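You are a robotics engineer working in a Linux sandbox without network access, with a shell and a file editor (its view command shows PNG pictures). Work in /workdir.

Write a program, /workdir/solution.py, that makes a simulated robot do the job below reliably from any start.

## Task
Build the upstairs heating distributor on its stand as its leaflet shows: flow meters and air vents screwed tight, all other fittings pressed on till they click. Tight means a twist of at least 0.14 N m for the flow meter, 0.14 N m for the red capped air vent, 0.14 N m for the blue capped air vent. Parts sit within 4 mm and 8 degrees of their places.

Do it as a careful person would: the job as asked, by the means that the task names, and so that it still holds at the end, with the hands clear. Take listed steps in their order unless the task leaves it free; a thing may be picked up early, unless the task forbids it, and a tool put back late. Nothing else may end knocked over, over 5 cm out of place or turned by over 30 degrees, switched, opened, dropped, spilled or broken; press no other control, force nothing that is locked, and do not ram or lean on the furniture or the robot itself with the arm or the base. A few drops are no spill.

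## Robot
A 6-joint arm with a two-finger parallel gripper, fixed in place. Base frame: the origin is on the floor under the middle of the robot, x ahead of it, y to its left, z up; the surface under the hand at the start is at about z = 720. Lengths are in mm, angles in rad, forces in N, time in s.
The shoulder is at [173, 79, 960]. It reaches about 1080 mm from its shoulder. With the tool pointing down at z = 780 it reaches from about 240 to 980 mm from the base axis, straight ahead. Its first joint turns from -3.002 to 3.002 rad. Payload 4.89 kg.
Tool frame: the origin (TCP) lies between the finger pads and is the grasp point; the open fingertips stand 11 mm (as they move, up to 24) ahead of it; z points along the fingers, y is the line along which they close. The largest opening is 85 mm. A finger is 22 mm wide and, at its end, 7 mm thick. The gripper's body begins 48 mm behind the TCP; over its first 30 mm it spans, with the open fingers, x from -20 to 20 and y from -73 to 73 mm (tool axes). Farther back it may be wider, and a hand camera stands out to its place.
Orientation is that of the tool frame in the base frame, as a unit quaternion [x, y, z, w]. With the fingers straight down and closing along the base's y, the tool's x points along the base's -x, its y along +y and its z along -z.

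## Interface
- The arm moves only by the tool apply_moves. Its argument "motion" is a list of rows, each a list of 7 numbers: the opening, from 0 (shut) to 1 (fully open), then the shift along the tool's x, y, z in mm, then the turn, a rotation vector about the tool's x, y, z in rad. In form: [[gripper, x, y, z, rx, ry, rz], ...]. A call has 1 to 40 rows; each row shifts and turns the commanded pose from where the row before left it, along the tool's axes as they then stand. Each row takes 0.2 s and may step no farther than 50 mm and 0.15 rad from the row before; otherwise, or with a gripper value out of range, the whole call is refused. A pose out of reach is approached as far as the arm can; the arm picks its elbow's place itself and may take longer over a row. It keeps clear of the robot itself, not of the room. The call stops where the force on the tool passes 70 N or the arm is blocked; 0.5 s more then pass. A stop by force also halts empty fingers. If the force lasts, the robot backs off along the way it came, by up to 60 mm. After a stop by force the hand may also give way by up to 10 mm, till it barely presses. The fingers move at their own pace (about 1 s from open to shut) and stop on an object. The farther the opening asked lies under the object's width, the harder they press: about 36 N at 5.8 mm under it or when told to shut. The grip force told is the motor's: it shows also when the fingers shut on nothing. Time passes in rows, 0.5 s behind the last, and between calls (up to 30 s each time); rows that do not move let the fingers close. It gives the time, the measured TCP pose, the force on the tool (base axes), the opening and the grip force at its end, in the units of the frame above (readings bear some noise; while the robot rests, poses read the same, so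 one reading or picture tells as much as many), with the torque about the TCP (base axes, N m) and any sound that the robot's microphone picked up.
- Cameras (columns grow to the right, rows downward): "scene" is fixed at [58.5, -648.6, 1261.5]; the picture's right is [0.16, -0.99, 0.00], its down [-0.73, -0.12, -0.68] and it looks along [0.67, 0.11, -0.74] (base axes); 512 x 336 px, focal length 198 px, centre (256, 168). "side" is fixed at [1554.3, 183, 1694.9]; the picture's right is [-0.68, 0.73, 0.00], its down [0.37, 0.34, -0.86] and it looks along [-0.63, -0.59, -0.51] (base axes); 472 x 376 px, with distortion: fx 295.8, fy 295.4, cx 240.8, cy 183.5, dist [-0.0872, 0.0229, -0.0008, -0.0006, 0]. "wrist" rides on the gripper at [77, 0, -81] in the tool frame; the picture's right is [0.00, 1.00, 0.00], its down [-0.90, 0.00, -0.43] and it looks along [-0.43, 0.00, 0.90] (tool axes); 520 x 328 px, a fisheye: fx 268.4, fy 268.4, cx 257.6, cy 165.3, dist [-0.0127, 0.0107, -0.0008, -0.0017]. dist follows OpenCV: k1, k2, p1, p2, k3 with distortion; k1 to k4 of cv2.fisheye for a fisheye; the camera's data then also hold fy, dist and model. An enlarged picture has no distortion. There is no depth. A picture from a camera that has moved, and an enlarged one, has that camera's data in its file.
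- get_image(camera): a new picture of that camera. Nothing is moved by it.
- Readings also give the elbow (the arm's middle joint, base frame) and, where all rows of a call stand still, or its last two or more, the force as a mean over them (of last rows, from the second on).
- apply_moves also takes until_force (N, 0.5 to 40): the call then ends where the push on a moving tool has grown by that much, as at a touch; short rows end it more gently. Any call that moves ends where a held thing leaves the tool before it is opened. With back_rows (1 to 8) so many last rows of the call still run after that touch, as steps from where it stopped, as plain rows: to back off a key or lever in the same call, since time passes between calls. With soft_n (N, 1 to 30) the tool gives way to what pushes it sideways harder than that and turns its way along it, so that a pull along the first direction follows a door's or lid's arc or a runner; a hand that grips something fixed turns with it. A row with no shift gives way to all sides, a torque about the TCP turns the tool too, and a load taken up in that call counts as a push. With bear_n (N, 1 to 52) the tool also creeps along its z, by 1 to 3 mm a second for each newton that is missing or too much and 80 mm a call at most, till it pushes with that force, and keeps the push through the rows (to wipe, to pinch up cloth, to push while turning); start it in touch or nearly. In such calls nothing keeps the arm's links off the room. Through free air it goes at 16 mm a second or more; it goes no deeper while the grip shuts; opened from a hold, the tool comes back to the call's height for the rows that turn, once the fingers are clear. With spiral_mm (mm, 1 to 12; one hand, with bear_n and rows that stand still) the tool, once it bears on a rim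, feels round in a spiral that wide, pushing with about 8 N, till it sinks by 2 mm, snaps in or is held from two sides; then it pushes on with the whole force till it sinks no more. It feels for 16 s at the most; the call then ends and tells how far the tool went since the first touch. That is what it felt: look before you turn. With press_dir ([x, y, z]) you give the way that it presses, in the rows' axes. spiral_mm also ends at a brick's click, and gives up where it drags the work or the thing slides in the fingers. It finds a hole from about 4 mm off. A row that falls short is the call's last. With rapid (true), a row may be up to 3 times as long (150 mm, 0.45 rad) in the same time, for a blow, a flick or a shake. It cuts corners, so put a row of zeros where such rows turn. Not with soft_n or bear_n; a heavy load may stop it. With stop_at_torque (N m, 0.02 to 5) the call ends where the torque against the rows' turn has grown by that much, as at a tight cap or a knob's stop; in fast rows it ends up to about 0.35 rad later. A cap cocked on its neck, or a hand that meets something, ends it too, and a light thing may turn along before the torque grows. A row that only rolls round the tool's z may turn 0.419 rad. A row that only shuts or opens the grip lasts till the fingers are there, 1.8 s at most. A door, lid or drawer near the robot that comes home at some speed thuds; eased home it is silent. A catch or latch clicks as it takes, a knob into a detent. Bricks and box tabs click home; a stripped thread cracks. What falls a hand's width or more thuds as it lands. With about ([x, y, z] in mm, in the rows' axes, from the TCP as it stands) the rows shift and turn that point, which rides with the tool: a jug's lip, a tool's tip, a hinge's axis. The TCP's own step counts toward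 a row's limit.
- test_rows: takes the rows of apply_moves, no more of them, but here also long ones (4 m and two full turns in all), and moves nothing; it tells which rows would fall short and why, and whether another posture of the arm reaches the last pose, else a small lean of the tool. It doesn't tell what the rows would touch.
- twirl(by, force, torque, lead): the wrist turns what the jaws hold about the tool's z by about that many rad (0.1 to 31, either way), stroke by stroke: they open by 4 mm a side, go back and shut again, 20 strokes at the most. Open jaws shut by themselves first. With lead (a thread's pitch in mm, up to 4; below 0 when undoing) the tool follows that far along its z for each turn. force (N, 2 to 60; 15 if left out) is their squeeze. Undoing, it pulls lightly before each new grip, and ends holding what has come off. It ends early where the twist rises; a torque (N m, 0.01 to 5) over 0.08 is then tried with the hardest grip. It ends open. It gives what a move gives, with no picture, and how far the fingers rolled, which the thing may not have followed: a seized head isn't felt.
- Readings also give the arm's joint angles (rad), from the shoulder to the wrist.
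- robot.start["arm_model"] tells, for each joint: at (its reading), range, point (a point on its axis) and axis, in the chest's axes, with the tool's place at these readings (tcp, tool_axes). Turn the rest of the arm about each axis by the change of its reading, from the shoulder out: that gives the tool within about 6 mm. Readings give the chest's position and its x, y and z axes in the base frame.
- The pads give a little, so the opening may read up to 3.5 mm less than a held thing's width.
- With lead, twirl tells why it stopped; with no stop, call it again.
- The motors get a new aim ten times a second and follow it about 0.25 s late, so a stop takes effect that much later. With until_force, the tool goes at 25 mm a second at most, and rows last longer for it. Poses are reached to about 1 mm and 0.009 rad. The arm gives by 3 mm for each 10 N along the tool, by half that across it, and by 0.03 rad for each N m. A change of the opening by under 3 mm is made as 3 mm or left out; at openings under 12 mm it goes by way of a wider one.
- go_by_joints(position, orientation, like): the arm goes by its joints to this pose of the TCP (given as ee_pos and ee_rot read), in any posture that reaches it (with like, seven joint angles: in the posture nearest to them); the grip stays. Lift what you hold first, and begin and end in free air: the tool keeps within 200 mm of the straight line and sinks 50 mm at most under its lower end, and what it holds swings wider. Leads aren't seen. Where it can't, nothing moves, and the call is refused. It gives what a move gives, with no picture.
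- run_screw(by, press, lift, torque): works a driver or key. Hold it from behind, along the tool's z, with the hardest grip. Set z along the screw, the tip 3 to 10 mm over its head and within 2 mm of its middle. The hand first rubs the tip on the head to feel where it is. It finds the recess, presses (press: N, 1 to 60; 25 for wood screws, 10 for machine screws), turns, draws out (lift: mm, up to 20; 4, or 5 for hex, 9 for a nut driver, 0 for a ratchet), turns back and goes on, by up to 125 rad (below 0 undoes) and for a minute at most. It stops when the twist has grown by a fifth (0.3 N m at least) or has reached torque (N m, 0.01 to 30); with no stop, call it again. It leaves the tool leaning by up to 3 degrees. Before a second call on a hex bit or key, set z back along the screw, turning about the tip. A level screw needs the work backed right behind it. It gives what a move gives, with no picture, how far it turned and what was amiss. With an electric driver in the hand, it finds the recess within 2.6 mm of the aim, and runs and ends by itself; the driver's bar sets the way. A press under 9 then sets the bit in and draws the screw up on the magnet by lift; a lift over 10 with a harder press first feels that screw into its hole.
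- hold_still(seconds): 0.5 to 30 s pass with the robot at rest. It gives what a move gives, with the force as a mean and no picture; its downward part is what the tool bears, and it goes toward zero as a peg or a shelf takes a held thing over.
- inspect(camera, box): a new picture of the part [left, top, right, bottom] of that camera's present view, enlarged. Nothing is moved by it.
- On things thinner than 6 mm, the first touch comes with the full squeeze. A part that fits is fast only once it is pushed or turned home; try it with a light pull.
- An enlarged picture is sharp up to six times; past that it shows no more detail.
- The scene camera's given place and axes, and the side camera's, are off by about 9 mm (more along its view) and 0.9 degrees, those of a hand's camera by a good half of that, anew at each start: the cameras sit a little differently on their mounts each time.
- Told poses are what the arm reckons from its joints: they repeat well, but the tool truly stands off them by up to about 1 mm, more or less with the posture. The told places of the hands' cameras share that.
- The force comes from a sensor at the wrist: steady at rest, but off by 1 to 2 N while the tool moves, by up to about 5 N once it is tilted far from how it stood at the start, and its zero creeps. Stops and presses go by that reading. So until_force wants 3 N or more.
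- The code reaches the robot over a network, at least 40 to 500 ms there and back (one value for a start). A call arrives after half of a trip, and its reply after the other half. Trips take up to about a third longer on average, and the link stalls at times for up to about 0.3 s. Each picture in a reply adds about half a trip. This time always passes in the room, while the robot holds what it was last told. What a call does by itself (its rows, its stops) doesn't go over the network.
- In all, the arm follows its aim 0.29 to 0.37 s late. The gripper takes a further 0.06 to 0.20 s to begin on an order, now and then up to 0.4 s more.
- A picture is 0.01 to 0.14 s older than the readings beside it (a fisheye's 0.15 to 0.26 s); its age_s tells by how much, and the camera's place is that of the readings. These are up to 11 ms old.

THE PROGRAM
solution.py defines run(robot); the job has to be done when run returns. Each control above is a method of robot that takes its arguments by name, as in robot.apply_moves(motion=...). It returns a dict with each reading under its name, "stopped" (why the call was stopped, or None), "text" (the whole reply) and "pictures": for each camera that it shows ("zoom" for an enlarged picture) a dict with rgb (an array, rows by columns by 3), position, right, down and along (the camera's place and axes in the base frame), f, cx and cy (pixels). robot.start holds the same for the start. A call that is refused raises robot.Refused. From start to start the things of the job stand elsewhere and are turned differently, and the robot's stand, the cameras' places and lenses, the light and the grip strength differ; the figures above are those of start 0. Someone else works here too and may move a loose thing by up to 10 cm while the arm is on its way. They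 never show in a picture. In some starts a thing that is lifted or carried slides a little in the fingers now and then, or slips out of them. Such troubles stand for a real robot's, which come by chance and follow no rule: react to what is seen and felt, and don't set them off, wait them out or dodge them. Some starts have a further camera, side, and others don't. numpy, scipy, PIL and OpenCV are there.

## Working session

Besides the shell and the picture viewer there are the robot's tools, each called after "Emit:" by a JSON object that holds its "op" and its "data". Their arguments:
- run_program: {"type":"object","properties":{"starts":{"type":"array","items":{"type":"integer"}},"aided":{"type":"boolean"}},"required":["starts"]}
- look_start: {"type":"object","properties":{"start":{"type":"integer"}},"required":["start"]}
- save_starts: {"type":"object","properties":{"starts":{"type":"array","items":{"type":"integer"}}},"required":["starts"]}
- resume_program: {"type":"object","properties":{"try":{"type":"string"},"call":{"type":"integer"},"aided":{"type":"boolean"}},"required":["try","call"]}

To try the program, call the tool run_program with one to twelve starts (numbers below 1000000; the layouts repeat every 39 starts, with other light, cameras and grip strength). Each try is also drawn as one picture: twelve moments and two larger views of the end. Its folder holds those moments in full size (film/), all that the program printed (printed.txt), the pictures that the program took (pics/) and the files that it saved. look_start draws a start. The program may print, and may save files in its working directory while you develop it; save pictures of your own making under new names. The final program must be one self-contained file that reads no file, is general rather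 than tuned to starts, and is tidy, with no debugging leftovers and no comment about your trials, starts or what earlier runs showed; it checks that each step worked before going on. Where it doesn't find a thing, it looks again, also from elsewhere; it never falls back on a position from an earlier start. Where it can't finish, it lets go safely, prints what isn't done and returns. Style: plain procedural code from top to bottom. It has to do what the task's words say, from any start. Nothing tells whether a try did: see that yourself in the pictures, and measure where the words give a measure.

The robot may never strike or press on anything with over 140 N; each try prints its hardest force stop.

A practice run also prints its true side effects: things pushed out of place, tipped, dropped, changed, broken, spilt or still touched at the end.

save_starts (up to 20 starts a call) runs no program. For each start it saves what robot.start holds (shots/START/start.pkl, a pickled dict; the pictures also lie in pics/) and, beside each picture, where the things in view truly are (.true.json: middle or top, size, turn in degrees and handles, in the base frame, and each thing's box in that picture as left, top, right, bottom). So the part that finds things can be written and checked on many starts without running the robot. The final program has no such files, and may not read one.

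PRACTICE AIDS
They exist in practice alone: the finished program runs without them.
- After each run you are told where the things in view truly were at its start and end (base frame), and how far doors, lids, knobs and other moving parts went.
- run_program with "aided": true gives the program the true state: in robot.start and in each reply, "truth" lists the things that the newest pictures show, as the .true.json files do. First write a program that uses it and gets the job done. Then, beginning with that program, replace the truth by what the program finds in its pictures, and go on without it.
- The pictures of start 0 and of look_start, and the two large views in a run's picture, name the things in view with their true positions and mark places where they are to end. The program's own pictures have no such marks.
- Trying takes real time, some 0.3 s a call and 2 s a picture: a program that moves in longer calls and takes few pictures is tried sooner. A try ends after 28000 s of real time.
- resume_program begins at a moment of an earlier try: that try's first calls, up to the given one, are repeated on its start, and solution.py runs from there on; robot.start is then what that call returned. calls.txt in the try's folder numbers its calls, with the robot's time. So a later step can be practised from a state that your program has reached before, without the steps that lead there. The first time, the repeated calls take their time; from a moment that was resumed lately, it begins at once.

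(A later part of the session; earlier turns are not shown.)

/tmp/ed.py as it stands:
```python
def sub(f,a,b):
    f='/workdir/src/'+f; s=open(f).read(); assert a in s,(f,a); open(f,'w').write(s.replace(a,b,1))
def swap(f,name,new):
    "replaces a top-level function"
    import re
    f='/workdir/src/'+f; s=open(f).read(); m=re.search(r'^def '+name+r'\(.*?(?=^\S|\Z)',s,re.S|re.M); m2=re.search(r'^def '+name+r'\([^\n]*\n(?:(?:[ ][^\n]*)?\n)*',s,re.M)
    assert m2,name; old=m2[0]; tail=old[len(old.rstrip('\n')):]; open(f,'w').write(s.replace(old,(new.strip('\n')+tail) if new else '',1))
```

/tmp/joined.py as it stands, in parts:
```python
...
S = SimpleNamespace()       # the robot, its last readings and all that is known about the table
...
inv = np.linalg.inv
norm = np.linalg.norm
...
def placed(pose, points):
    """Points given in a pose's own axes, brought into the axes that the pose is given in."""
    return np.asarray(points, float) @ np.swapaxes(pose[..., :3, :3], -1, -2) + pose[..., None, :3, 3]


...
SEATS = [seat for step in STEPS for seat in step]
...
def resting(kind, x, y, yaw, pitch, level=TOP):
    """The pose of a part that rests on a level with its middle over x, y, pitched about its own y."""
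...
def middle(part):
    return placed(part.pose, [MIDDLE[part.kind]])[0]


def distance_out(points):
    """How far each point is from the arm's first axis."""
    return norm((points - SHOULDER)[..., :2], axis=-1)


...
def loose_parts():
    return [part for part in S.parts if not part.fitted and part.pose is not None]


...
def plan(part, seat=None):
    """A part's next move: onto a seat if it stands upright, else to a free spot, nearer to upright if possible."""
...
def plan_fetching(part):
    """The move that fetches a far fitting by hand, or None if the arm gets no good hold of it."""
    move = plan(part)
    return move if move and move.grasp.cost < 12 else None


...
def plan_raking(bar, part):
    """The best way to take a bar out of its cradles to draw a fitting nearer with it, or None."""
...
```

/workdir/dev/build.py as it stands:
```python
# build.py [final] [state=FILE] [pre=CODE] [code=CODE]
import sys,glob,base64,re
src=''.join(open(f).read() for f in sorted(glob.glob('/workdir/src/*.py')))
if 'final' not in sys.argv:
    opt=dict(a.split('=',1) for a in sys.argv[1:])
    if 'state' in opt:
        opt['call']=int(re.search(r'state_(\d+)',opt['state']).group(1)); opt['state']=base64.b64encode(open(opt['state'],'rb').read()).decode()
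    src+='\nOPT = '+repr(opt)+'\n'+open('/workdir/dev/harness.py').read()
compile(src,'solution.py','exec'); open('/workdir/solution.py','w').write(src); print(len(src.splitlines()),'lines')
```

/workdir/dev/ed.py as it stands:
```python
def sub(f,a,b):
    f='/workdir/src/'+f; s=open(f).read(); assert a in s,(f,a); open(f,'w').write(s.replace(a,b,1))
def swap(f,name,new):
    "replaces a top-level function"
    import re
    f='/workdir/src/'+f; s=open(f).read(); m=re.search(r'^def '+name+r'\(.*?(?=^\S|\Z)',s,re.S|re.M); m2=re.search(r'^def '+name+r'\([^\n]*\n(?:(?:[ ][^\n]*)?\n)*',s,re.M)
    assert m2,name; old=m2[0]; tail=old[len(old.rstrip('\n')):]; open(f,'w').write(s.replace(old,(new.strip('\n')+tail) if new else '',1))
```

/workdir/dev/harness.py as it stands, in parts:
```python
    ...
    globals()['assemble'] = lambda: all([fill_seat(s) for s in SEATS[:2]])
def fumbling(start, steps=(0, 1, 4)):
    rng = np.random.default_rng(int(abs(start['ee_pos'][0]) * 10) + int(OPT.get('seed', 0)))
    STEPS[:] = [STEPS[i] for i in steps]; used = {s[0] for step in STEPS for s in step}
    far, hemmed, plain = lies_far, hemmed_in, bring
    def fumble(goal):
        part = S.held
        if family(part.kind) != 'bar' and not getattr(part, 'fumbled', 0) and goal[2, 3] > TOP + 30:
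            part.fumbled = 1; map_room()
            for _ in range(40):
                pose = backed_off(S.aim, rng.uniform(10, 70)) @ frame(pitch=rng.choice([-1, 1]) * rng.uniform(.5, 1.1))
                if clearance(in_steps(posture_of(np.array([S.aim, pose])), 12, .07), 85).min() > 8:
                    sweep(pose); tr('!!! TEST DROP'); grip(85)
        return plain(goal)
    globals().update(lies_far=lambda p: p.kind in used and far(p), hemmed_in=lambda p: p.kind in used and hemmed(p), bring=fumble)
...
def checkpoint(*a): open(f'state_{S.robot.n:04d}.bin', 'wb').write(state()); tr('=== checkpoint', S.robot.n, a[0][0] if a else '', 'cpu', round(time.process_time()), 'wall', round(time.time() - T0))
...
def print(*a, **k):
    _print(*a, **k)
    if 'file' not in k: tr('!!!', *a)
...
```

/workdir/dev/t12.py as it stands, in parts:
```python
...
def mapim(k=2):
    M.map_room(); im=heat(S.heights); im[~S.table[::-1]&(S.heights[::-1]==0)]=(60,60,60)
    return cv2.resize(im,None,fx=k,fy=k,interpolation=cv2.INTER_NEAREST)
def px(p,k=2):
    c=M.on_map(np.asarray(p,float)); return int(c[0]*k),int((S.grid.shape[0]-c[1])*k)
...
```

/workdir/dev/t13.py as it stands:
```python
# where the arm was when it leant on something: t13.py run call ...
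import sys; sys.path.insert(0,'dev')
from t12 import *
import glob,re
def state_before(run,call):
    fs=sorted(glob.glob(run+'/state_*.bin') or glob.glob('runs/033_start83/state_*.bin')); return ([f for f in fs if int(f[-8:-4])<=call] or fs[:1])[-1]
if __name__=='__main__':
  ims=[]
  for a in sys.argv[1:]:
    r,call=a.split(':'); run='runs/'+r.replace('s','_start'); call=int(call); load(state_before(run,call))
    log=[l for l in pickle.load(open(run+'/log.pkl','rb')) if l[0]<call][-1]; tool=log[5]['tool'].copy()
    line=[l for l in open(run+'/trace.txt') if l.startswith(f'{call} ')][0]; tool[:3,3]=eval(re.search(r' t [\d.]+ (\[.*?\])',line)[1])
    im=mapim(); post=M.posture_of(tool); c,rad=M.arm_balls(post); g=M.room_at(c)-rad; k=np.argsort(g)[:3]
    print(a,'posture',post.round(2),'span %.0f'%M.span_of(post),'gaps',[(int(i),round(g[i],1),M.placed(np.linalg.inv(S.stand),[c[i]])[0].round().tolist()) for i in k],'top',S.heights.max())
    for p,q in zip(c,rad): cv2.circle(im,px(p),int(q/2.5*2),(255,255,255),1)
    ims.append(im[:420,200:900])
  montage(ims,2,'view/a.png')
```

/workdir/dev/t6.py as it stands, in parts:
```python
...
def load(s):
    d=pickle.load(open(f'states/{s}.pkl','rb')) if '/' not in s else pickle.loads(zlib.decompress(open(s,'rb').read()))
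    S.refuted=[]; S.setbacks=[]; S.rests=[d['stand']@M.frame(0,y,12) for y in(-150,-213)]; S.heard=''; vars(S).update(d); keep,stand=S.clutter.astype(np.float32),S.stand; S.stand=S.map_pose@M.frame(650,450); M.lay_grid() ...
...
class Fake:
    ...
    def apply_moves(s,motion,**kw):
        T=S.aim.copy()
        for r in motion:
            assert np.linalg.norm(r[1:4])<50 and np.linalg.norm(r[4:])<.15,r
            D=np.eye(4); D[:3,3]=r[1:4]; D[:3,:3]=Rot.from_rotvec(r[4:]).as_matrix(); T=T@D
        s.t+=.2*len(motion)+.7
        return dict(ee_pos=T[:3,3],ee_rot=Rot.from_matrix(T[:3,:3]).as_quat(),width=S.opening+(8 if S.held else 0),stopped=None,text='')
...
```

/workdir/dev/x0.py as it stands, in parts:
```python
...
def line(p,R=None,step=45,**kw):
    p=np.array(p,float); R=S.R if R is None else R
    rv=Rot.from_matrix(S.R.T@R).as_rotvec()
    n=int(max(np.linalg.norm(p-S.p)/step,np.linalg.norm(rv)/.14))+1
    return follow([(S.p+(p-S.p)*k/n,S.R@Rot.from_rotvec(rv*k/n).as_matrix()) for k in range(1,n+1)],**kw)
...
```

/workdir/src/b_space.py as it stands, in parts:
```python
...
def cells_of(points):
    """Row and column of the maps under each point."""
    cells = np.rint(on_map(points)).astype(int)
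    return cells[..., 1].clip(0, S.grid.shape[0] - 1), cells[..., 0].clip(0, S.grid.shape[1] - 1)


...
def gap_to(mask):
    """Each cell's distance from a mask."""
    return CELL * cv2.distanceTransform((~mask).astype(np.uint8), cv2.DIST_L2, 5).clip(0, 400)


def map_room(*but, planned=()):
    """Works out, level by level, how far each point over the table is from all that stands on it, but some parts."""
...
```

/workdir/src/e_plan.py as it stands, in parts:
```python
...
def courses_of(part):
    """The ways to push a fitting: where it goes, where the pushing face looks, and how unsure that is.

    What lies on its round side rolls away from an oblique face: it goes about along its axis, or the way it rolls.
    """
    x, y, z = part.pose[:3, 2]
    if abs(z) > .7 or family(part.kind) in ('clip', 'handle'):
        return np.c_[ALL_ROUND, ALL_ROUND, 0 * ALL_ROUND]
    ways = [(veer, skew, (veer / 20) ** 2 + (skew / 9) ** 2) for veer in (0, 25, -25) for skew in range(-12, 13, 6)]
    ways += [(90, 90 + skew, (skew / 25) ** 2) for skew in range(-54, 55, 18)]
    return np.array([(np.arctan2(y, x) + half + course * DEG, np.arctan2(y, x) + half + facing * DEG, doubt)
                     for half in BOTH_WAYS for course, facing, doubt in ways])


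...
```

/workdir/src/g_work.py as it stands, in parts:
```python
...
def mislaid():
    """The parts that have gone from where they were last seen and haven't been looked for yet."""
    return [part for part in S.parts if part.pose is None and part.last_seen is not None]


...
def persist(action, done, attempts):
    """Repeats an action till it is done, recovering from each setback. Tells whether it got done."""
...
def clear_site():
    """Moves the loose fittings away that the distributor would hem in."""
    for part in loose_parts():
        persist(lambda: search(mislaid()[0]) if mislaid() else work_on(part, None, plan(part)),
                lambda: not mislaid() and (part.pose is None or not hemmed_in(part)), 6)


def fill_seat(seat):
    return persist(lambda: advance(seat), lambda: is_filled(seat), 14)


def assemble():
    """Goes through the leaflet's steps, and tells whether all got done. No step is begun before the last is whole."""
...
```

View /workdir/view/a.png

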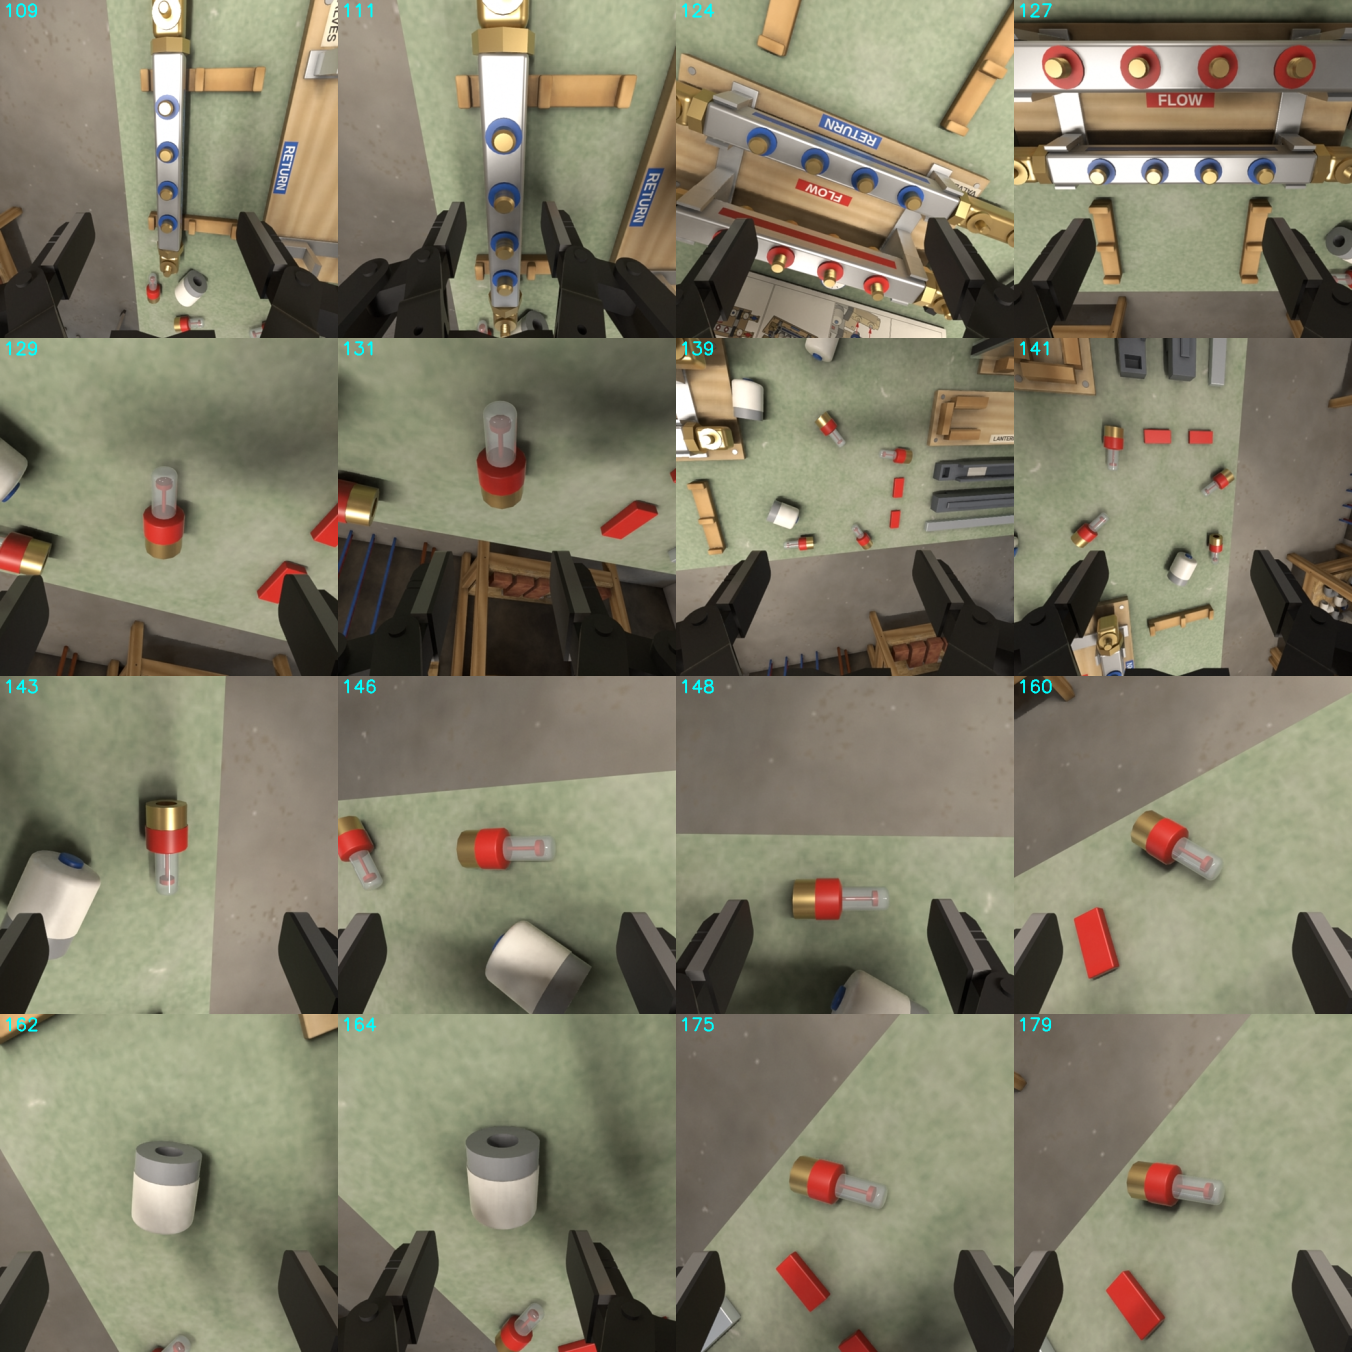

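```bash
cd /workdir && cat >> dev/harness.py <<'E'
E
python - <<'E'
import re
s=open('/workdir/dev/harness.py').read()
s=s.replace("def fumbling(","def raking_only(n=8):\n    def assemble():\n        clear_site(); [fill_seat(s) for s in SEATS[:2]]\n        persist(draw_in, lambda: S.parts[1].fitted and not mislaid() and not any(map(lies_far, loose_parts())), n); checkpoint()\n    globals()['assemble'] = assemble\ndef fumbling(",1)
open('/workdir/dev/harness.py','w').write(s)
E
python dev/build.py 'pre=raking_only()'
```

```text
1999 lines
```

Emit:
{"op": "run_program", "data": {"starts": [3902], "aided": true}}

```text
start 3902: the program ran to its end; ended at 349 s after 127 calls; force stops 0; side effects: none; picture: runs/045_start3902/film.png
truly, at the start (base frame, mm): flow bar middle [677.0, -512.0, 750.0], turned 45.0 degrees; return bar middle [721.0, -556.0, 750.0], turned 45.0 degrees; saddle clip middle [483.0, -740.0, 731.0], turned 17.0 degrees; saddle clip middle [448.0, -557.0, 731.0], turned -154.0 degrees; saddle clip middle [341.0, -461.0, 731.0], turned -146.0 degrees; saddle clip middle [317.0, -639.0, 731.0], turned 82.0 degrees; flow meter middle [960.0, -266.0, 733.0], turned 157.0 degrees; flow meter middle [947.0, -380.0, 733.0], turned -134.0 degrees; flow meter middle [960.0, -129.0, 733.0], turned -143.0 degrees; flow meter middle [850.0, -181.0, 733.0], turned -6.0 degrees; red capped air vent middle [646.0, -117.0, 735.0], turned 36.0 degrees; blue capped air vent middle [263.0, -552.0, 735.0], turned 82.0 degrees; valve actuator middle [758.0, -102.0, 740.0], turned -68.0 degrees; valve actuator middle [723.0, 1.0, 740.0], turned -87.0 degrees; valve actuator middle [885.0, -345.0, 740.0], turned 17.0 degrees; valve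 actuator middle [734.0, -235.0, 740.0], turned 126.0 degrees
truly, at the end (base frame, mm): flow bar middle [538.0, -374.0, 800.0], turned 45.0 degrees; return bar middle [602.0, -438.0, 767.0], turned 45.0 degrees; saddle clip middle [483.0, -740.0, 731.0], turned 17.0 degrees; saddle clip middle [332.0, -573.0, 731.0], turned -150.0 degrees; saddle clip middle [341.0, -461.0, 731.0], turned -146.0 degrees; saddle clip middle [317.0, -639.0, 731.0], turned 82.0 degrees; flow meter middle [835.0, 41.0, 749.0], turned -90.0 degrees; flow meter middle [704.0, -496.0, 733.0], turned 172.0 degrees; flow meter middle [960.0, -129.0, 733.0], turned -143.0 degrees; flow meter middle [850.0, -181.0, 733.0], turned -6.0 degrees; red capped air vent middle [646.0, -117.0, 735.0], turned 36.0 degrees; blue capped air vent middle [263.0, -552.0, 735.0], turned 82.0 degrees; valve actuator middle [758.0, -102.0, 740.0], turned -68.0 degrees; valve actuator middle [723.0, 1.0, 740.0], turned -87.0 degrees; valve actuator middle [885.0, -345.0, 740.0], turned 17.0 degrees; valve actuator middle [734.0, -235.0, 740.0], turned 126.0 degrees
Not done. Still to be put on: clip, clip, clip, clip, blue vent, red vent, meter, meter, meter, meter, actuator, actuator, actuator, actuator, blue handle, red handle, blue dial, red dial
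filled 2 t 348.6 cpu 78 wall 587
```

```bash
cd /workdir && python dev/tv.py runs/045_start3902 | tail -12; sed -n '/--- move meter/,+14p' runs/045_start3902/trace.txt | cut -c1-230 | head -16; python - <<'E'
import json,numpy as np,cv2
for n in (129,131,139,160):
    d=json.load(open(f'/workdir/runs/044_start3902/pics/{n}_zoom.json')); im=cv2.imread(f'/workdir/runs/044_start3902/pics/{n}_zoom.png').astype(int)
    m=((im[...,2]>1.8*im[...,1])&(im[...,2]>90)).astype(np.uint8); k,l,st,c=cv2.connectedComponentsWithStats(m)
    for i in range(1,k):
        if st[i,4]>120:
            r=np.array(d['right'])*(c[i,0]-d['cx'])/d['f']+np.array(d['down'])*(c[i,1]-d['cy'])/d['f']+d['along']; p=np.array(d['position']); print(n,(p+r*(736-p[2])/r[2]).round(),st[i,4])
E
```

```text
  bar True[0.1 44.7 62.] flow bar: [-0.2 0.7 -4.1]
= 83 return bar
  85 return bar final c0.0 w 32 16 across 32 roll [0,] r 0 sw0 pitch 0 from [-33. -213.7] to [-0. -45.] ^0.0 w32.0 ^-0.6
  bar True[-0.4 -45.7 29.5] return bar: [0.2 1.3 -4.6]
= 99
  101 meter to spot c14.5 w 26 16 sw60 pitch 90 from [341.6 -177.] to [470. 130.] ^0.2 w25.9 ^-0.9
= 111
= 113
  115 meter to spot c38.7 w 58 16 sw120 pitch 90 from [252.1 -248.1] to [24.9 -145.2] ^-0.2 w58.0 ^-0.0
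= 126
  127 !!! Not done. Still to be put on: clip, clip, clip, clip, blue vent, red vent, meter, meter, meter, meter, actuator, actuator, actuator, actuator, blue handle, red handle, blue dial, red dial
  127 !!! filled 2 t 348.6 cpu 78 wall 587
--- move meter to spot cost 14.5 w 26 16 swing 60 pitch 90 from [ 341.6 -177.    13. ] to [470. 130.   0.]
102 draw_in/take/travel 3  t 278.7 [959.0, -266.5, 809.0] F [0.0, -0.8, 0.8] T [0.12, 0.07, 0.07] w 42.5
103 draw_in/take/picture picture 
104 draw_in/take/sweep 1  t 280.8 [959.2, -266.4, 799.0] F [1.1, 0.3, 0.3] T [-0.03, 0.15, -0.03] w 42.5
105 draw_in/take/lower 9 {'until_force': 7} t 284.2 [959.7, -266.6, 748.8] F [1.3, -0.4, 0.9] T [0.08, 0.23, 0.02] w 42.5
   above 0.2
106 draw_in/take/grip 1  t 286.5 [959.7, -266.6, 748.8] F [1.3, -0.6, 0.9] T [0.09, 0.22, 0.03] w 25.9
107 draw_in/take/back_off 5  t 288.5 [959.6, -266.4, 808.7] F [1.0, -0.6, 0.4] T [0.1, 0.18, 0.02] w 25.9
108 set_down/bring/travel 23  t 294.4 [834.2, 24.9, 781.0] F [-0.6, 0.2, -0.3] T [-0.05, -0.06, -0.1] w 25.9
109 draw_in/set_down/lower 12 {'until_force': 4} t 297.9 [835.8, 25.3, 749.4] F [-0.7, 0.5, 1.3] T [-0.13, -0.07, -0.13] w 25.9 STOP
   above -0.9
110 set_down/let_go/grip 1  t 299.3 [835.8, 25.3, 749.4] F [-0.7, 0.4, 1.2] T [-0.2, -0.06, -0.11] w 35.6
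111 set_down/let_go/back_off 5  t 301.3 [834.8, 25.3, 809.6] F [0.1, 0.2, 0.3] T [-0.07, 0.01, -0.05] w 35.6
=== checkpoint 111  cpu 74 wall 452
112 recheck/look_at/travel 10  t 305.0 [904.7, -382.4, 822.1] F [1.0, -0.6, 0.1] T [0.07, 0.12, 0.07] w 85.3
--- move meter to spot cost 38.7 w 58 16 swing 120 pitch 90 from [ 252.1 -248.1   13. ] to [  24.9 -145.2   13. ]
129 [1012. -178.  736.] 1656
129 [ 972. -275.  736.] 2391
129 [ 951. -375.  736.] 1029
129 [ 964. -388.  736.] 415
129 [1053. -218.  736.] 1844
131 [ 975. -277.  736.] 2765
131 [ 955. -374.  736.] 378
131 [1050. -216.  736.] 2508
131 [ 969. -392.  736.] 144
139 [ 842. -184.  736.] 346
139 [ 966. -127.  736.] 339
139 [1011. -167.  736.] 462
139 [1059. -215.  736.] 384
139 [1044. -292.  736.] 227
139 [ 952. -378.  736.] 210
160 [1046. -287.  736.] 2642
160 [1062. -213.  736.] 4702
```

```bash
cd /workdir && cat dev/t12.py | head -30; cat > dev/t46.py <<'E'
import sys; sys.path.insert(0,'dev')
from t13 import *
load('runs/045_start3902/state_0126.bin')
p=[p for p in S.parts if p.kind=='meter' and M.middle(p)[1]>0][0]
bar=S.parts[1]
p.pose=M.resting('meter',1034,-286,np.radians(-101)+np.pi,np.pi/2)
print(M.placed(p.pose,[(0,0,21)]), M.placed(np.linalg.inv(S.stand),[M.middle(p)]), M.distance_out(M.middle(p)), M.gap_to(~S.table)[M.cells_of(M.middle(p))])
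p.pose=M.resting('meter',1034,-286,np.radians(-101)-np.pi*0,np.pi/2)
print(M.placed(p.pose,[(0,0,21)]))
for yaw in (-101,79,-171,-146,-56):
    p.pose=M.resting('meter',1034,-286,np.radians(yaw),np.pi/2)
    t=time.time(); m=M.plan_raking(bar,p); print(yaw,m and m.cost,time.time()-t)
M.map_room(bar,p)
im=mapim(); cv2.circle(im,px(M.middle(p)),10,(255,255,255),1); cv2.imwrite('view/a.png',im)
E
python dev/t46.py
```

```text
# picture of a layout's map with the reach of lying meters
import sys; sys.path.insert(0,'dev')
from t6 import *
def seat_bars():
    for p,seat in zip(S.parts[:2],M.SEATS):
        q=M.placed(np.linalg.inv(p.pose),S.grid); S.clutter[(abs(q[...,1])<32)&(q[...,0]>-260)&(q[...,0]<195)&(abs(abs(q[...,0])-102)>14)&(S.clutter<70)]=0
        k=(abs(q[...,:2]-(-35,0))<(220,45)).all(-1)&(S.clutter<75); S.clutter[k]=S.clutter[k].clip(0,20)
        p.pose=M.seat_pose(seat); p.fitted=True
def mapim(k=2):
    M.map_room(); im=heat(S.heights); im[~S.table[::-1]&(S.heights[::-1]==0)]=(60,60,60)
    return cv2.resize(im,None,fx=k,fy=k,interpolation=cv2.INTER_NEAREST)
def px(p,k=2):
    c=M.on_map(np.asarray(p,float)); return int(c[0]*k),int((S.grid.shape[0]-c[1])*k)
if __name__=='__main__':
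    ims=[]
    for s in sys.argv[1:]:
        load(s); seat_bars(); im=mapim(); parts=S.parts; S.parts=parts[:2]; M.map_room()
        for x in range(-100,450,50):
            for y in range(-280,-120,35):
                c=M.placed(S.stand,[(x,y,0)])[0]
                if M.distance_out(c)<900 or M.distance_out(c)>1040: continue
                for a in np.arange(6)*np.pi/6:
                    p=types.SimpleNamespace(kind='meter',pose=M.resting('meter',c[0],c[1],a,np.pi/2)); g=M.grasps_of(p)
                    d=np.array([np.cos(a),np.sin(a),0])*14; cost=g[0].cost if g else 99
                    cv2.line(im,px(c-d),px(c+d),(0,255,0) if cost<12 else (0,255,255) if cost<40 else (0,0,255),1)
        for r in (900,950,1000): cv2.circle(im,px(M.SHOULDER),int(r/2.5*2),(255,255,255),1)
        ims.append(im[140:680,120:1000])
    montage(ims,2,'view/a.png')
[[1032.47 -293.85  733.  ]] [[ 380.26 -241.84   13.  ]] 1015.1216675847285 42.5
[[1035.53 -278.15  733.  ]]
-101 18.428611537096142 1.892270565032959
79 18.414365530157088 1.8793258666992188
-171 15.840460720819152 1.7846925258636475
-146 7.670292220450563 2.0887577533721924
-56 9.340810156393673 2.4737091064453125
```

View /workdir/view/a.png

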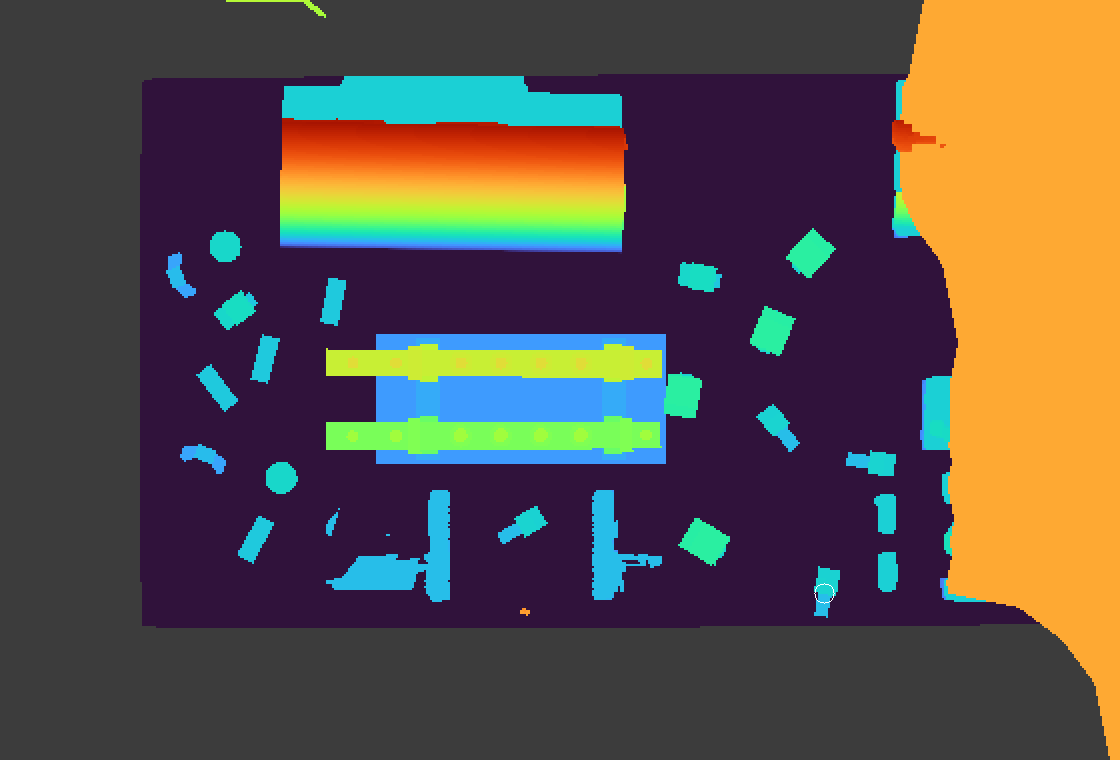

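```bash
cd /workdir && cat > solution.py <<'E'
def run(robot):
    def show(tag):
        r = robot.get_image(camera='wrist')
        print(tag, [(t['centre'], t['yaw'], t['tilt']) for t in r.get('truth', []) if t['name'] == 'flow meter'])
    s = robot.start
    print(s['ee_pos'], s['ee_rot'], s['width'], s['ft_force'])
    show('before')
    r = robot.apply_moves(motion=[[18 / 85, 0, 0, 0, 0, 0, 0]])
    print(r['width'], r['ft_force'])
    show('after')
E
```

```text
(no output)
```

Emit:
{"op": "resume_program", "data": {"try": "runs/044_start3902", "call": 106, "aided": true}}

```text
start 3902: the program ran to its end; ended at 293 s after 3 calls; force stops 0; side effects: none; picture: runs/046_start3902/film.png
truly, at the start (base frame, mm): flow bar middle [677.0, -512.0, 750.0], turned 45.0 degrees; return bar middle [721.0, -556.0, 750.0], turned 45.0 degrees; saddle clip middle [483.0, -740.0, 731.0], turned 17.0 degrees; saddle clip middle [448.0, -557.0, 731.0], turned -154.0 degrees; saddle clip middle [341.0, -461.0, 731.0], turned -146.0 degrees; saddle clip middle [317.0, -639.0, 731.0], turned 82.0 degrees; flow meter middle [960.0, -266.0, 733.0], turned 157.0 degrees; flow meter middle [947.0, -380.0, 733.0], turned -134.0 degrees; flow meter middle [960.0, -129.0, 733.0], turned -143.0 degrees; flow meter middle [850.0, -181.0, 733.0], turned -6.0 degrees; red capped air vent middle [646.0, -117.0, 735.0], turned 36.0 degrees; blue capped air vent middle [263.0, -552.0, 735.0], turned 82.0 degrees; valve actuator middle [758.0, -102.0, 740.0], turned -68.0 degrees; valve actuator middle [723.0, 1.0, 740.0], turned -87.0 degrees; valve actuator middle [885.0, -345.0, 740.0], turned 17.0 degrees; valve actuator middle [734.0, -235.0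, 740.0], turned 126.0 degrees
truly, at the end (base frame, mm): flow bar middle [539.0, -374.0, 800.0], turned 45.0 degrees; return bar middle [603.0, -437.0, 767.0], turned 45.0 degrees; saddle clip middle [483.0, -740.0, 731.0], turned 17.0 degrees; saddle clip middle [333.0, -573.0, 731.0], turned -150.0 degrees; saddle clip middle [341.0, -461.0, 731.0], turned -146.0 degrees; saddle clip middle [317.0, -639.0, 731.0], turned 82.0 degrees; flow meter middle [1034.0, -286.0, 733.0], turned -101.0 degrees; flow meter middle [947.0, -380.0, 733.0], turned -134.0 degrees; flow meter middle [960.0, -129.0, 733.0], turned -143.0 degrees; flow meter middle [850.0, -181.0, 733.0], turned -6.0 degrees; red capped air vent middle [646.0, -117.0, 735.0], turned 36.0 degrees; blue capped air vent middle [263.0, -552.0, 735.0], turned 82.0 degrees; valve actuator middle [758.0, -102.0, 740.0], turned -68.0 degrees; valve actuator middle [723.0, 1.0, 740.0], turned -87.0 degrees; valve actuator middle [885.0, -345.0, 740.0], turned 17.0 degrees; valve actuator middle [734.0, -235.0, 740.0], turned 126.0 degrees
[960.8, -266.0, 748.7] [0.198, 0.945, -0.054, 0.253] 42.5 [0.8, -0.4, 0.6]
before [([1034.0, -286.0, 733.0], -101.0, 91), ([947.0, -380.0, 733.0], -134.0, 91), ([960.0, -129.0, 733.0], -143.0, 91), ([850.0, -181.0, 733.0], -6.0, 91)]
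18.4 [0.6, -0.3, 0.7]
after [([1034.0, -286.0, 733.0], -101.0, 91), ([947.0, -380.0, 733.0], -134.0, 91), ([960.0, -129.0, 733.0], -143.0, 91), ([850.0, -181.0, 733.0], -6.0, 91)]
```

```bash
cd /workdir && grep "recheck True meter" runs/045_start3902/trace.txt; grep -h "recheck True meter" runs/040_start42[12]/trace.txt | head -20; python - <<'E'
import json,numpy as np,cv2
for n in (131,160,175):
    d=json.load(open(f'/workdir/runs/044_start3902/pics/{n}_zoom.json')); im=cv2.imread(f'/workdir/runs/044_start3902/pics/{n}_zoom.png'); print(im.shape)
    for name,uv in {131:[('tip',(250,105)),('foot',(252,250))],160:[('tip',(310,302)),('foot',(195,228))],175:[('tip',(322,280)),('foot',(180,240))]}[n]:
        r=np.array(d['right'])*(uv[0]-d['cx'])/d['f']+np.array(d['down'])*(uv[1]-d['cy'])/d['f']+d['along']; p=np.array(d['position']); print(n,name,(p+r*(733-p[2])/r[2]).round())
E
```

```text
   recheck True meter: truth-belief [-0.9  1.2  0. ] yaw 157.0 vs 157 tilt 91 vs 90
   recheck True meter: truth-belief [-0.4  0.5  0. ] yaw -134.0 vs -135 tilt 91 vs 90
   recheck True meter: truth-belief [-0.5  0.8  0. ] yaw -134.0 vs -134 tilt 91 vs 90
   recheck True meter: no truth
   recheck True meter: no truth
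   recheck True meter: no truth
   recheck True meter: no truth
   recheck True meter: no truth
   recheck True meter: no truth
   recheck True meter: no truth
   recheck True meter: no truth
   recheck True meter: no truth
   recheck True meter: no truth
   recheck True meter: no truth
   recheck True meter: no truth
   recheck True meter: no truth
   recheck True meter: no truth
   recheck True meter: no truth
   recheck True meter: no truth
   recheck True meter: no truth
   recheck True meter: no truth
   recheck True meter: no truth
   recheck True meter: no truth
(520, 520, 3)
131 tip [ 934. -258.  733.]
131 foot [ 998. -286.  733.]
(520, 520, 3)
160 tip [1008. -277.  733.]
160 foot [1067. -291.  733.]
(520, 520, 3)
175 tip [1007. -280.  733.]
175 foot [1070. -292.  733.]
```

```bash
cd /workdir && cat > dev/t46.py <<'E'
import sys; sys.path.insert(0,'dev')
from t13 import *
load('runs/045_start3902/state_0126.bin')
p=[p for p in S.parts if p.kind=='meter' and M.middle(p)[1]>0][0]
a=min((q for q in S.parts if q.kind=='actuator'),key=lambda q:np.linalg.norm(M.middle(q)[:2]-(885,-345)))
a.pose=M.resting('actuator',839,-259,np.radians(159),np.pi/2)
bar=S.parts[1]
for yaw in (160,164,169,174,180,-171):
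    p.pose=M.resting('meter',1034,-286,np.radians(yaw),np.pi/2)
    t=time.time(); m=M.plan_raking(bar,p); f=M.plan(p); print(yaw,m and m.cost,f and f.grasp.cost,time.time()-t)
p.pose=M.resting('meter',1034,-286,np.radians(169),np.pi/2)
M.map_room()
im=mapim(); cv2.circle(im,px(M.middle(p)),10,(255,255,255),1); cv2.line(im,px(M.middle(p)),px(M.SHOULDER),(255,255,255)); cv2.imwrite('view/a.png',im)
E
python dev/t46.py
```

```text
160 None None 0.9325850009918213
164 None None 0.9131913185119629
169 None None 0.9222524166107178
174 None None 0.9551405906677246
180 14.814919011521324 None 1.7277710437774658
-171 14.682657219329055 None 1.868687629699707
```

View /workdir/view/a.png

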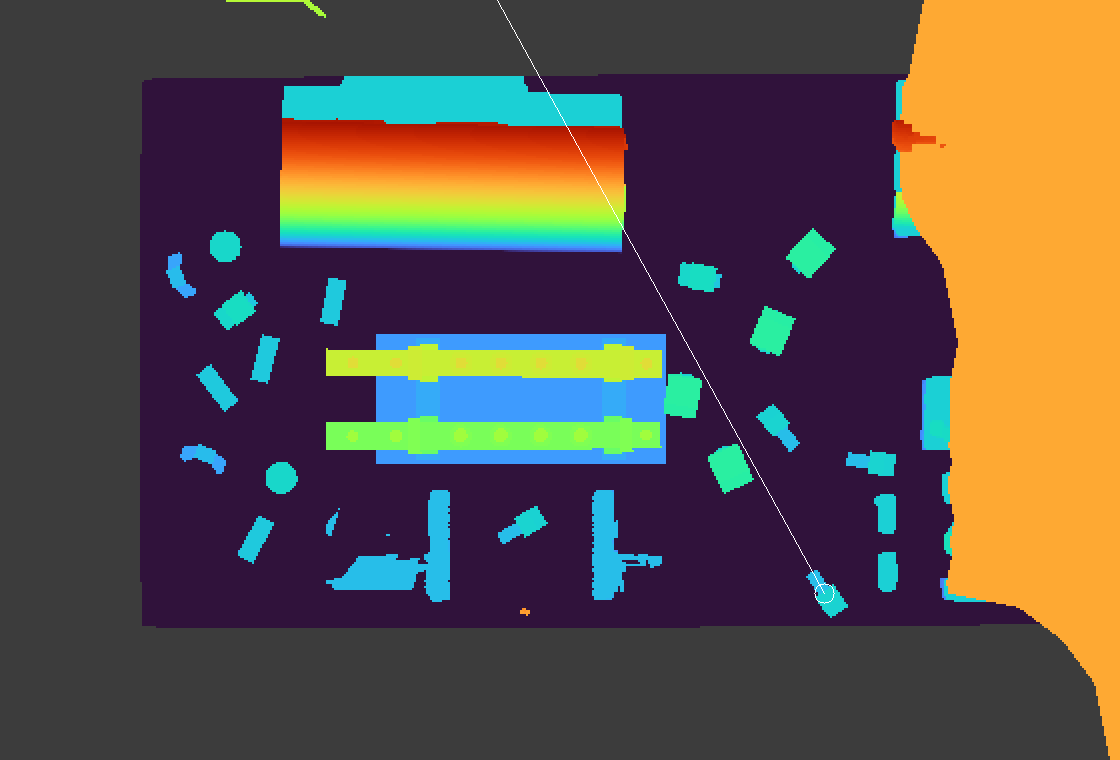

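```bash
cd /workdir && cat > dev/t47.py <<'E'
# feasibility of fetching or raking a far lying part, by place and axis
import sys; sys.path.insert(0,'dev')
from t13 import *
load('runs/045_start3902/state_0126.bin')
kind=sys.argv[1]; p=[p for p in S.parts if p.kind==kind][0]; bar=S.parts[1]
for q in S.parts[2:]: q.pose=None
for xy in ((380,-242),(300,-255),(390,-200),(400,-260),(430,-255)):
    c=M.placed(S.stand,[(*xy,0)])[0]; radial=np.arctan2(*(M.SHOULDER-c)[1::-1]); out=[]
    for off in (-60,-40,-25,-12,0,12,25,40,60,90):
        p.pose=M.resting(kind,c[0],c[1],radial+np.radians(off),np.pi/2)
        f=M.plan_fetching(p)
        if f: out.append('  F%2d'%f.grasp.cost); continue
        m=M.plan_raking(bar,p); out.append('%5.0f'%m.cost if m else '    -')
    print(xy,round(M.distance_out(c)),''.join(out),flush=True)
E
(python dev/t47.py meter > /tmp/o1 &  python dev/t47.py actuator > /tmp/o2; wait); cat /tmp/o1 /tmp/o2
```

```text
(380, -242) 1015     7    5    8    -    -    -   14   11    5    8
(300, -255) 991     2    2    5    -    -  F 3    6    3    3    6
(390, -200) 984     6  F 4  F 2  F 3    -    -    9    7  F 7    5
(400, -260) 1041    11    7   15    -    -    -   24   20    8    9
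(430, -255) 1051     -    7   18    -    -    -    -    -    -    8
(380, -242) 1015     7    5   13    -    -    -   15   10    4    8
(300, -255) 991   F 9    2  F 4  F 5  F 0  F 1  F 2  F 5    3  F 9
(390, -200) 984   F 5  F 3  F 2  F 3  F 2  F 3  F 4  F 5  F 5  F 9
(400, -260) 1041    11    7   18    -    -    -   25   20    7    9
(430, -255) 1051     -    8   21    -    -    -    -    -    -    9
```

```bash
cd /workdir && python - <<'E'
import sys; sys.path.insert(0,'dev')
from ed import *
sub('e_plan.py','''    ways = [(veer, skew, (veer / 20) ** 2 + (skew / 9) ** 2) for veer in (0, 25, -25) for skew in range(-12, 13, 6)]
''','''    ways = [(veer, skew, (veer / 20) ** 2 + (skew / 9) ** 2) for veer in (0, 25, -25) for skew in range(-12, 13, 6)]
    ways += [(0, skew, (skew / 9) ** 2) for skew in (20, -20, 28, -28, 36, -36)]
''')
E
(python dev/t47.py meter > /tmp/o1 &  python dev/t47.py actuator > /tmp/o2; wait); cat /tmp/o1 /tmp/o2; python dev/t46.py
```

```text
(380, -242) 1015     7    5    8   15   24   29   14   11    5    8
(300, -255) 991     2    2    5   16   26  F 3    6    3    3    6
(390, -200) 984     6  F 4  F 2  F 3   17    -    9    7  F 7    5
(400, -260) 1041    11    7   11   20   31    -   24   20    8    9
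(430, -255) 1051     -    7   17   18    -    -    -    -    -    8
(380, -242) 1015     7    5    9   16   29    -   15   10    4    8
(300, -255) 991   F 9    2  F 4  F 5  F 0  F 1  F 2  F 5    3  F 9
(390, -200) 984   F 5  F 3  F 2  F 3  F 2  F 3  F 4  F 5  F 5  F 9
(400, -260) 1041    11    7   11   21   36    -   25   20    7    9
(430, -255) 1051     -    8   14   20    -    -    -    -    -    9
160 22.110722548845054 None 1.6455798149108887
164 27.87476138076713 None 1.524036169052124
169 31.183789158544908 None 1.3283610343933105
174 None None 1.109710931777954
180 14.814919011521324 None 1.8213722705841064
-171 14.682657219329055 None 1.9103505611419678
```

```bash
cd /workdir && python dev/build.py state=runs/045_start3902/state_0099.bin 'code=persist(draw_in, lambda: S.parts[1].fitted and not mislaid() and not any(map(lies_far, loose_parts())), 12); checkpoint()'
```

```text
2000 lines
```

Emit:
{"op": "resume_program", "data": {"try": "runs/044_start3902", "call": 109, "aided": true}}

```text
start 3902: the program ran to its end; ended at 586 s after 119 calls; force stops 0; side effects: mani meter0 on the floor; picture: runs/047_start3902/film.png
truly, at the start (base frame, mm): flow bar middle [677.0, -512.0, 750.0], turned 45.0 degrees; return bar middle [721.0, -556.0, 750.0], turned 45.0 degrees; saddle clip middle [483.0, -740.0, 731.0], turned 17.0 degrees; saddle clip middle [448.0, -557.0, 731.0], turned -154.0 degrees; saddle clip middle [341.0, -461.0, 731.0], turned -146.0 degrees; saddle clip middle [317.0, -639.0, 731.0], turned 82.0 degrees; flow meter middle [960.0, -266.0, 733.0], turned 157.0 degrees; flow meter middle [947.0, -380.0, 733.0], turned -134.0 degrees; flow meter middle [960.0, -129.0, 733.0], turned -143.0 degrees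; flow meter middle [850.0, -181.0, 733.0], turned -6.0 degrees; red capped air vent middle [646.0, -117.0, 735.0], turned 36.0 degrees; blue capped air vent middle [263.0, -552.0, 735.0], turned 82.0 degrees; valve actuator middle [758.0, -102.0, 740.0], turned -68.0 degrees; valve actuator middle [723.0, 1.0, 740.0], turned -87.0 degrees; valve actuator middle [885.0, -345.0, 740.0], turned 17.0 degrees; valve actuator middle [734.0, -235.0, 740.0], turned 126.0 degrees
truly, at the end (base frame, mm): flow bar middle [539.0, -374.0, 800.0], turned 45.0 degrees; return bar middle [602.0, -438.0, 767.0], turned 45.0 degrees; saddle clip middle [483.0, -740.0, 731.0], turned 17.0 degrees; saddle clip middle [333.0, -573.0, 731.0], turned -150.0 degrees; saddle clip middle [341.0, -461.0, 731.0], turned -146.0 degrees; saddle clip middle [317.0, -639.0, 731.0], turned 82.0 degrees; flow meter middle [1277.0, -289.0, 13.0], turned -94.0 degrees; flow meter middle [708.0, -497.0, 733.0], turned -79.0 degrees; flow meter middle [850.0, -181.0, 733.0], turned -6.0 degrees; red capped air vent middle [646.0, -117.0, 735.0], turned 36.0 degrees; blue capped air vent middle [263.0, -552.0, 735.0], turned 82.0 degrees; valve actuator middle [758.0, -102.0, 740.0], turned -68.0 degrees; valve actuator middle [723.0, 1.0, 740.0], turned -87.0 degrees; valve actuator middle [839.0, -262.0, 740.0], turned 159.0 degrees; valve actuator middle [734.0, -235.0, 740.0], turned 126.0 degrees; red dial thermometer middle [451.0, -662.0, 734.0], turned 12.0 degrees
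Setback: the meter left the fingers.
filled 2 t 585.2 cpu 20 wall 582
```

```bash
cd /workdir && python dev/tv.py runs/047_start3902 -v 2>/dev/null | cut -c1-330 || true; python dev/tv.py runs/047_start3902 0 999 | cut -c1-330
```

```text
= 99 | rc101 FALSE  recheck False None
= 101
  105 !!! search meter (array([379.9, -242.4, 13.]), 'meter: [-0.1 0.7 0.] yaw -101.0 vs 167 tilt 91 vs 90')
= 105
= 107
  109 meter to spot c38.1 w 58 16 sw120 pitch 90 from [252.4 -247.8] to [25.5 -173.8] ^0.2 w58.0 ^-0.2
= 119
  123 actuator to spot c32.1 w 40 16 sw98 pitch 90 from [232.5 -179.5] to [238.2 -103.7] ^0.2 w39.6 ^0.1
= 133 ^0.2 w32.0
  143 meter c 30.4 75 [-0.6 0.8] toolz [0.2 -0.4] [380.4 -242.7] 1016 axis [-0.6 0.8] ^0.8
  148  to [338.1 -180.7] ^0.2
  bar True[-0. -45.8 29.5] return bar: [-0.1 1.1 -4.6]
= 156
  160 !!! search meter (array([373.4, -203.3, 13.]), 'meter: [0.1 0.5 0.] yaw -123.0 vs 146 tilt 91 vs 90')
= 160
  162 meter to spot c16.7 w 26 16 sw52 pitch 90 from [373.7 -203.8] to [420. 100.] ^0.0 w25.2 heard: thud, thud, thud stopped in row 8 [169 set_down/bring/travel LEFT]
  169 !!! Setback: the meter left the fingers.
= 170
  218 !!! search meter False
= 218
  218 !!! filled 2 t 585.2 cpu 20 wall 582
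```

```bash
cd /workdir && sed -n '/^160 /,/^172 /p' runs/047_start3902/trace.txt | cut -c1-330; python dev/t44.py '04[0-9]' 2>&1 | tail -20
```

```text
160 search/look_at/picture picture 
!!! search meter (array([ 373.4, -203.3,   13. ]), 'meter: truth-belief [0.1 0.5 0. ] yaw -123.0 vs 146 tilt 91 vs 90')
=== checkpoint 160  cpu 15 wall 333
161 recheck/look_at/travel 11  t 460.2 [964.8, -265.8, 826.0] F [0.5, 0.2, 0.5] T [-0.04, 0.09, 0.01] w 85.3
162 recheck/look_at/picture picture 
   recheck True meter: truth-belief [-0.6  0.6  0. ] yaw -123.0 vs 146 tilt 91 vs 90
--- move meter to spot cost 16.7 w 26 16 swing 52 pitch 90 from [ 373.7 -203.8   13. ] to [420. 100.   0.]
163 draw_in/take/travel 5  t 463.9 [997.0, -260.1, 812.7] F [0.8, -1.2, -0.6] T [0.11, 0.05, 0.08] w 42.1
164 draw_in/take/picture picture 
165 draw_in/take/sweep 1  t 466.0 [997.0, -260.3, 801.5] F [0.8, -0.5, 0.7] T [0.1, 0.15, 0.04] w 42.1
166 draw_in/take/lower 9 {'until_force': 7} t 469.4 [997.8, -260.0, 751.3] F [1.3, -0.6, 0.5] T [0.1, 0.19, 0.0] w 42.1
   above 0.0
167 draw_in/take/grip 1  t 471.7 [997.8, -260.0, 751.3] F [1.2, -0.6, 0.3] T [0.08, 0.17, 0.01] w 25.2
168 draw_in/take/back_off 5  t 473.7 [997.7, -260.1, 812.0] F [1.4, -1.1, -0.3] T [0.14, 0.2, 0.03] w 25.2
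169 set_down/bring/travel 24  t 476.5 [979.2, -232.9, 875.9] F [1.8, -0.7, 1.1] T [0.12, 0.29, 0.03] w 18.0 heard: thud, thud, thud stopped in row 8: the held thing left the tool; the commanded pose is now the measured one
!!! Setback: the meter left the fingers.
170 recover/back_off 5  t 478.5 [975.2, -238.6, 935.5] F [1.0, -0.5, 0.0] T [0.06, 0.13, 0.01] w 18.0
=== checkpoint 170  cpu 17 wall 376
171 search/look_at/travel 6  t 481.8 [882.7, -220.2, 996.9] F [0.4, 0.0, 0.3] T [-0.01, 0.06, 0.01] w 85.3
172 search/look_at/picture picture 
    z Counter({20: 6, 26: 2})
    row [(5, 100), (1, 91), ('b', 91), ('b', 88), ('b', 100), ('b', 88), ('b', 86), (6, 282), (7, 105)]
bar 2 dist [6, 7] lost []
    z Counter({35: 2})
    row [('b', 99), ('b', 100)]
clip 34 dist [1, 11, 14, 14, 23, 27, 34, 38, 42, 43, 44, 45, 47, 52, 53, 54, 61, 63, 63, 64, 65, 66, 73, 75, 83, 87, 90, 92, 95, 96, 96, 105, 137, 142] lost []
    z Counter({12: 25, 10: 9})
    row [(9, 168), ('b', 84), ('g', 123), ('g', 141), ('g', 112), ('g', 124), ('g', 114), ('g', 101), ('g', 112), ('g', 131), (13, 162), ('g', 122), ('g', 110), ('g', 117), ('g', 141), ('g', 153), ('g', 111), ('g', 129), ('g', 101), ('g', 127), ('g', 108), ('g', 102), ('g', 143), ('g', 110), ('g', 147), ('g', 141), ('g', 152), ('g', 127), ('g', 97), ('g', 121), ('g', 140), ('g', 116), ('g', 119), ('g', 152)]
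dial 11 dist [12, 37, 43, 48, 82, 83, 122, 139, 209] lost ['043_start20', '043_start33']
    z Counter({17: 6, 14: 3})
    row [('g', 128), ('g', 133), ('g', 107), ('g', 155), ('g', 145), ('g', 121), ('g', 109), ('g', 140), ('g', 108), (1, 95), ('g', 143)]
handle 10 dist [7, 44, 48, 59, 62, 89, 100, 121, 201] lost ['043_start5']
    z Counter({10: 7, 12: 2})
    row [('b', 87), ('g', 152), ('g', 124), ('g', 153), ('g', 124), ('g', 108), ('g', 140), ('g', 142), ('g', 141), ('g', 133)]
meter 11 dist [2, 9, 10, 31, 37, 52, 64, 65, 79, 107] lost ['047_start3902']
    z Counter({13: 8, 29: 2})
    row [('b', 93), (20, 66), ('b', 91), (7, 64), ('b', 104), ('b', 105), ('b', 104), ('b', 88), (6, 231), (6, 142), (8, 156)]
vent 8 dist [17, 20, 29, 31, 32, 54, 93, 209] lost []
    z Counter({15: 8})
    row [('b', 92), (7, 163), ('b', 92), (5, 179), ('b', 91), (10, 111), ('b', 87), ('b', 91)]
```

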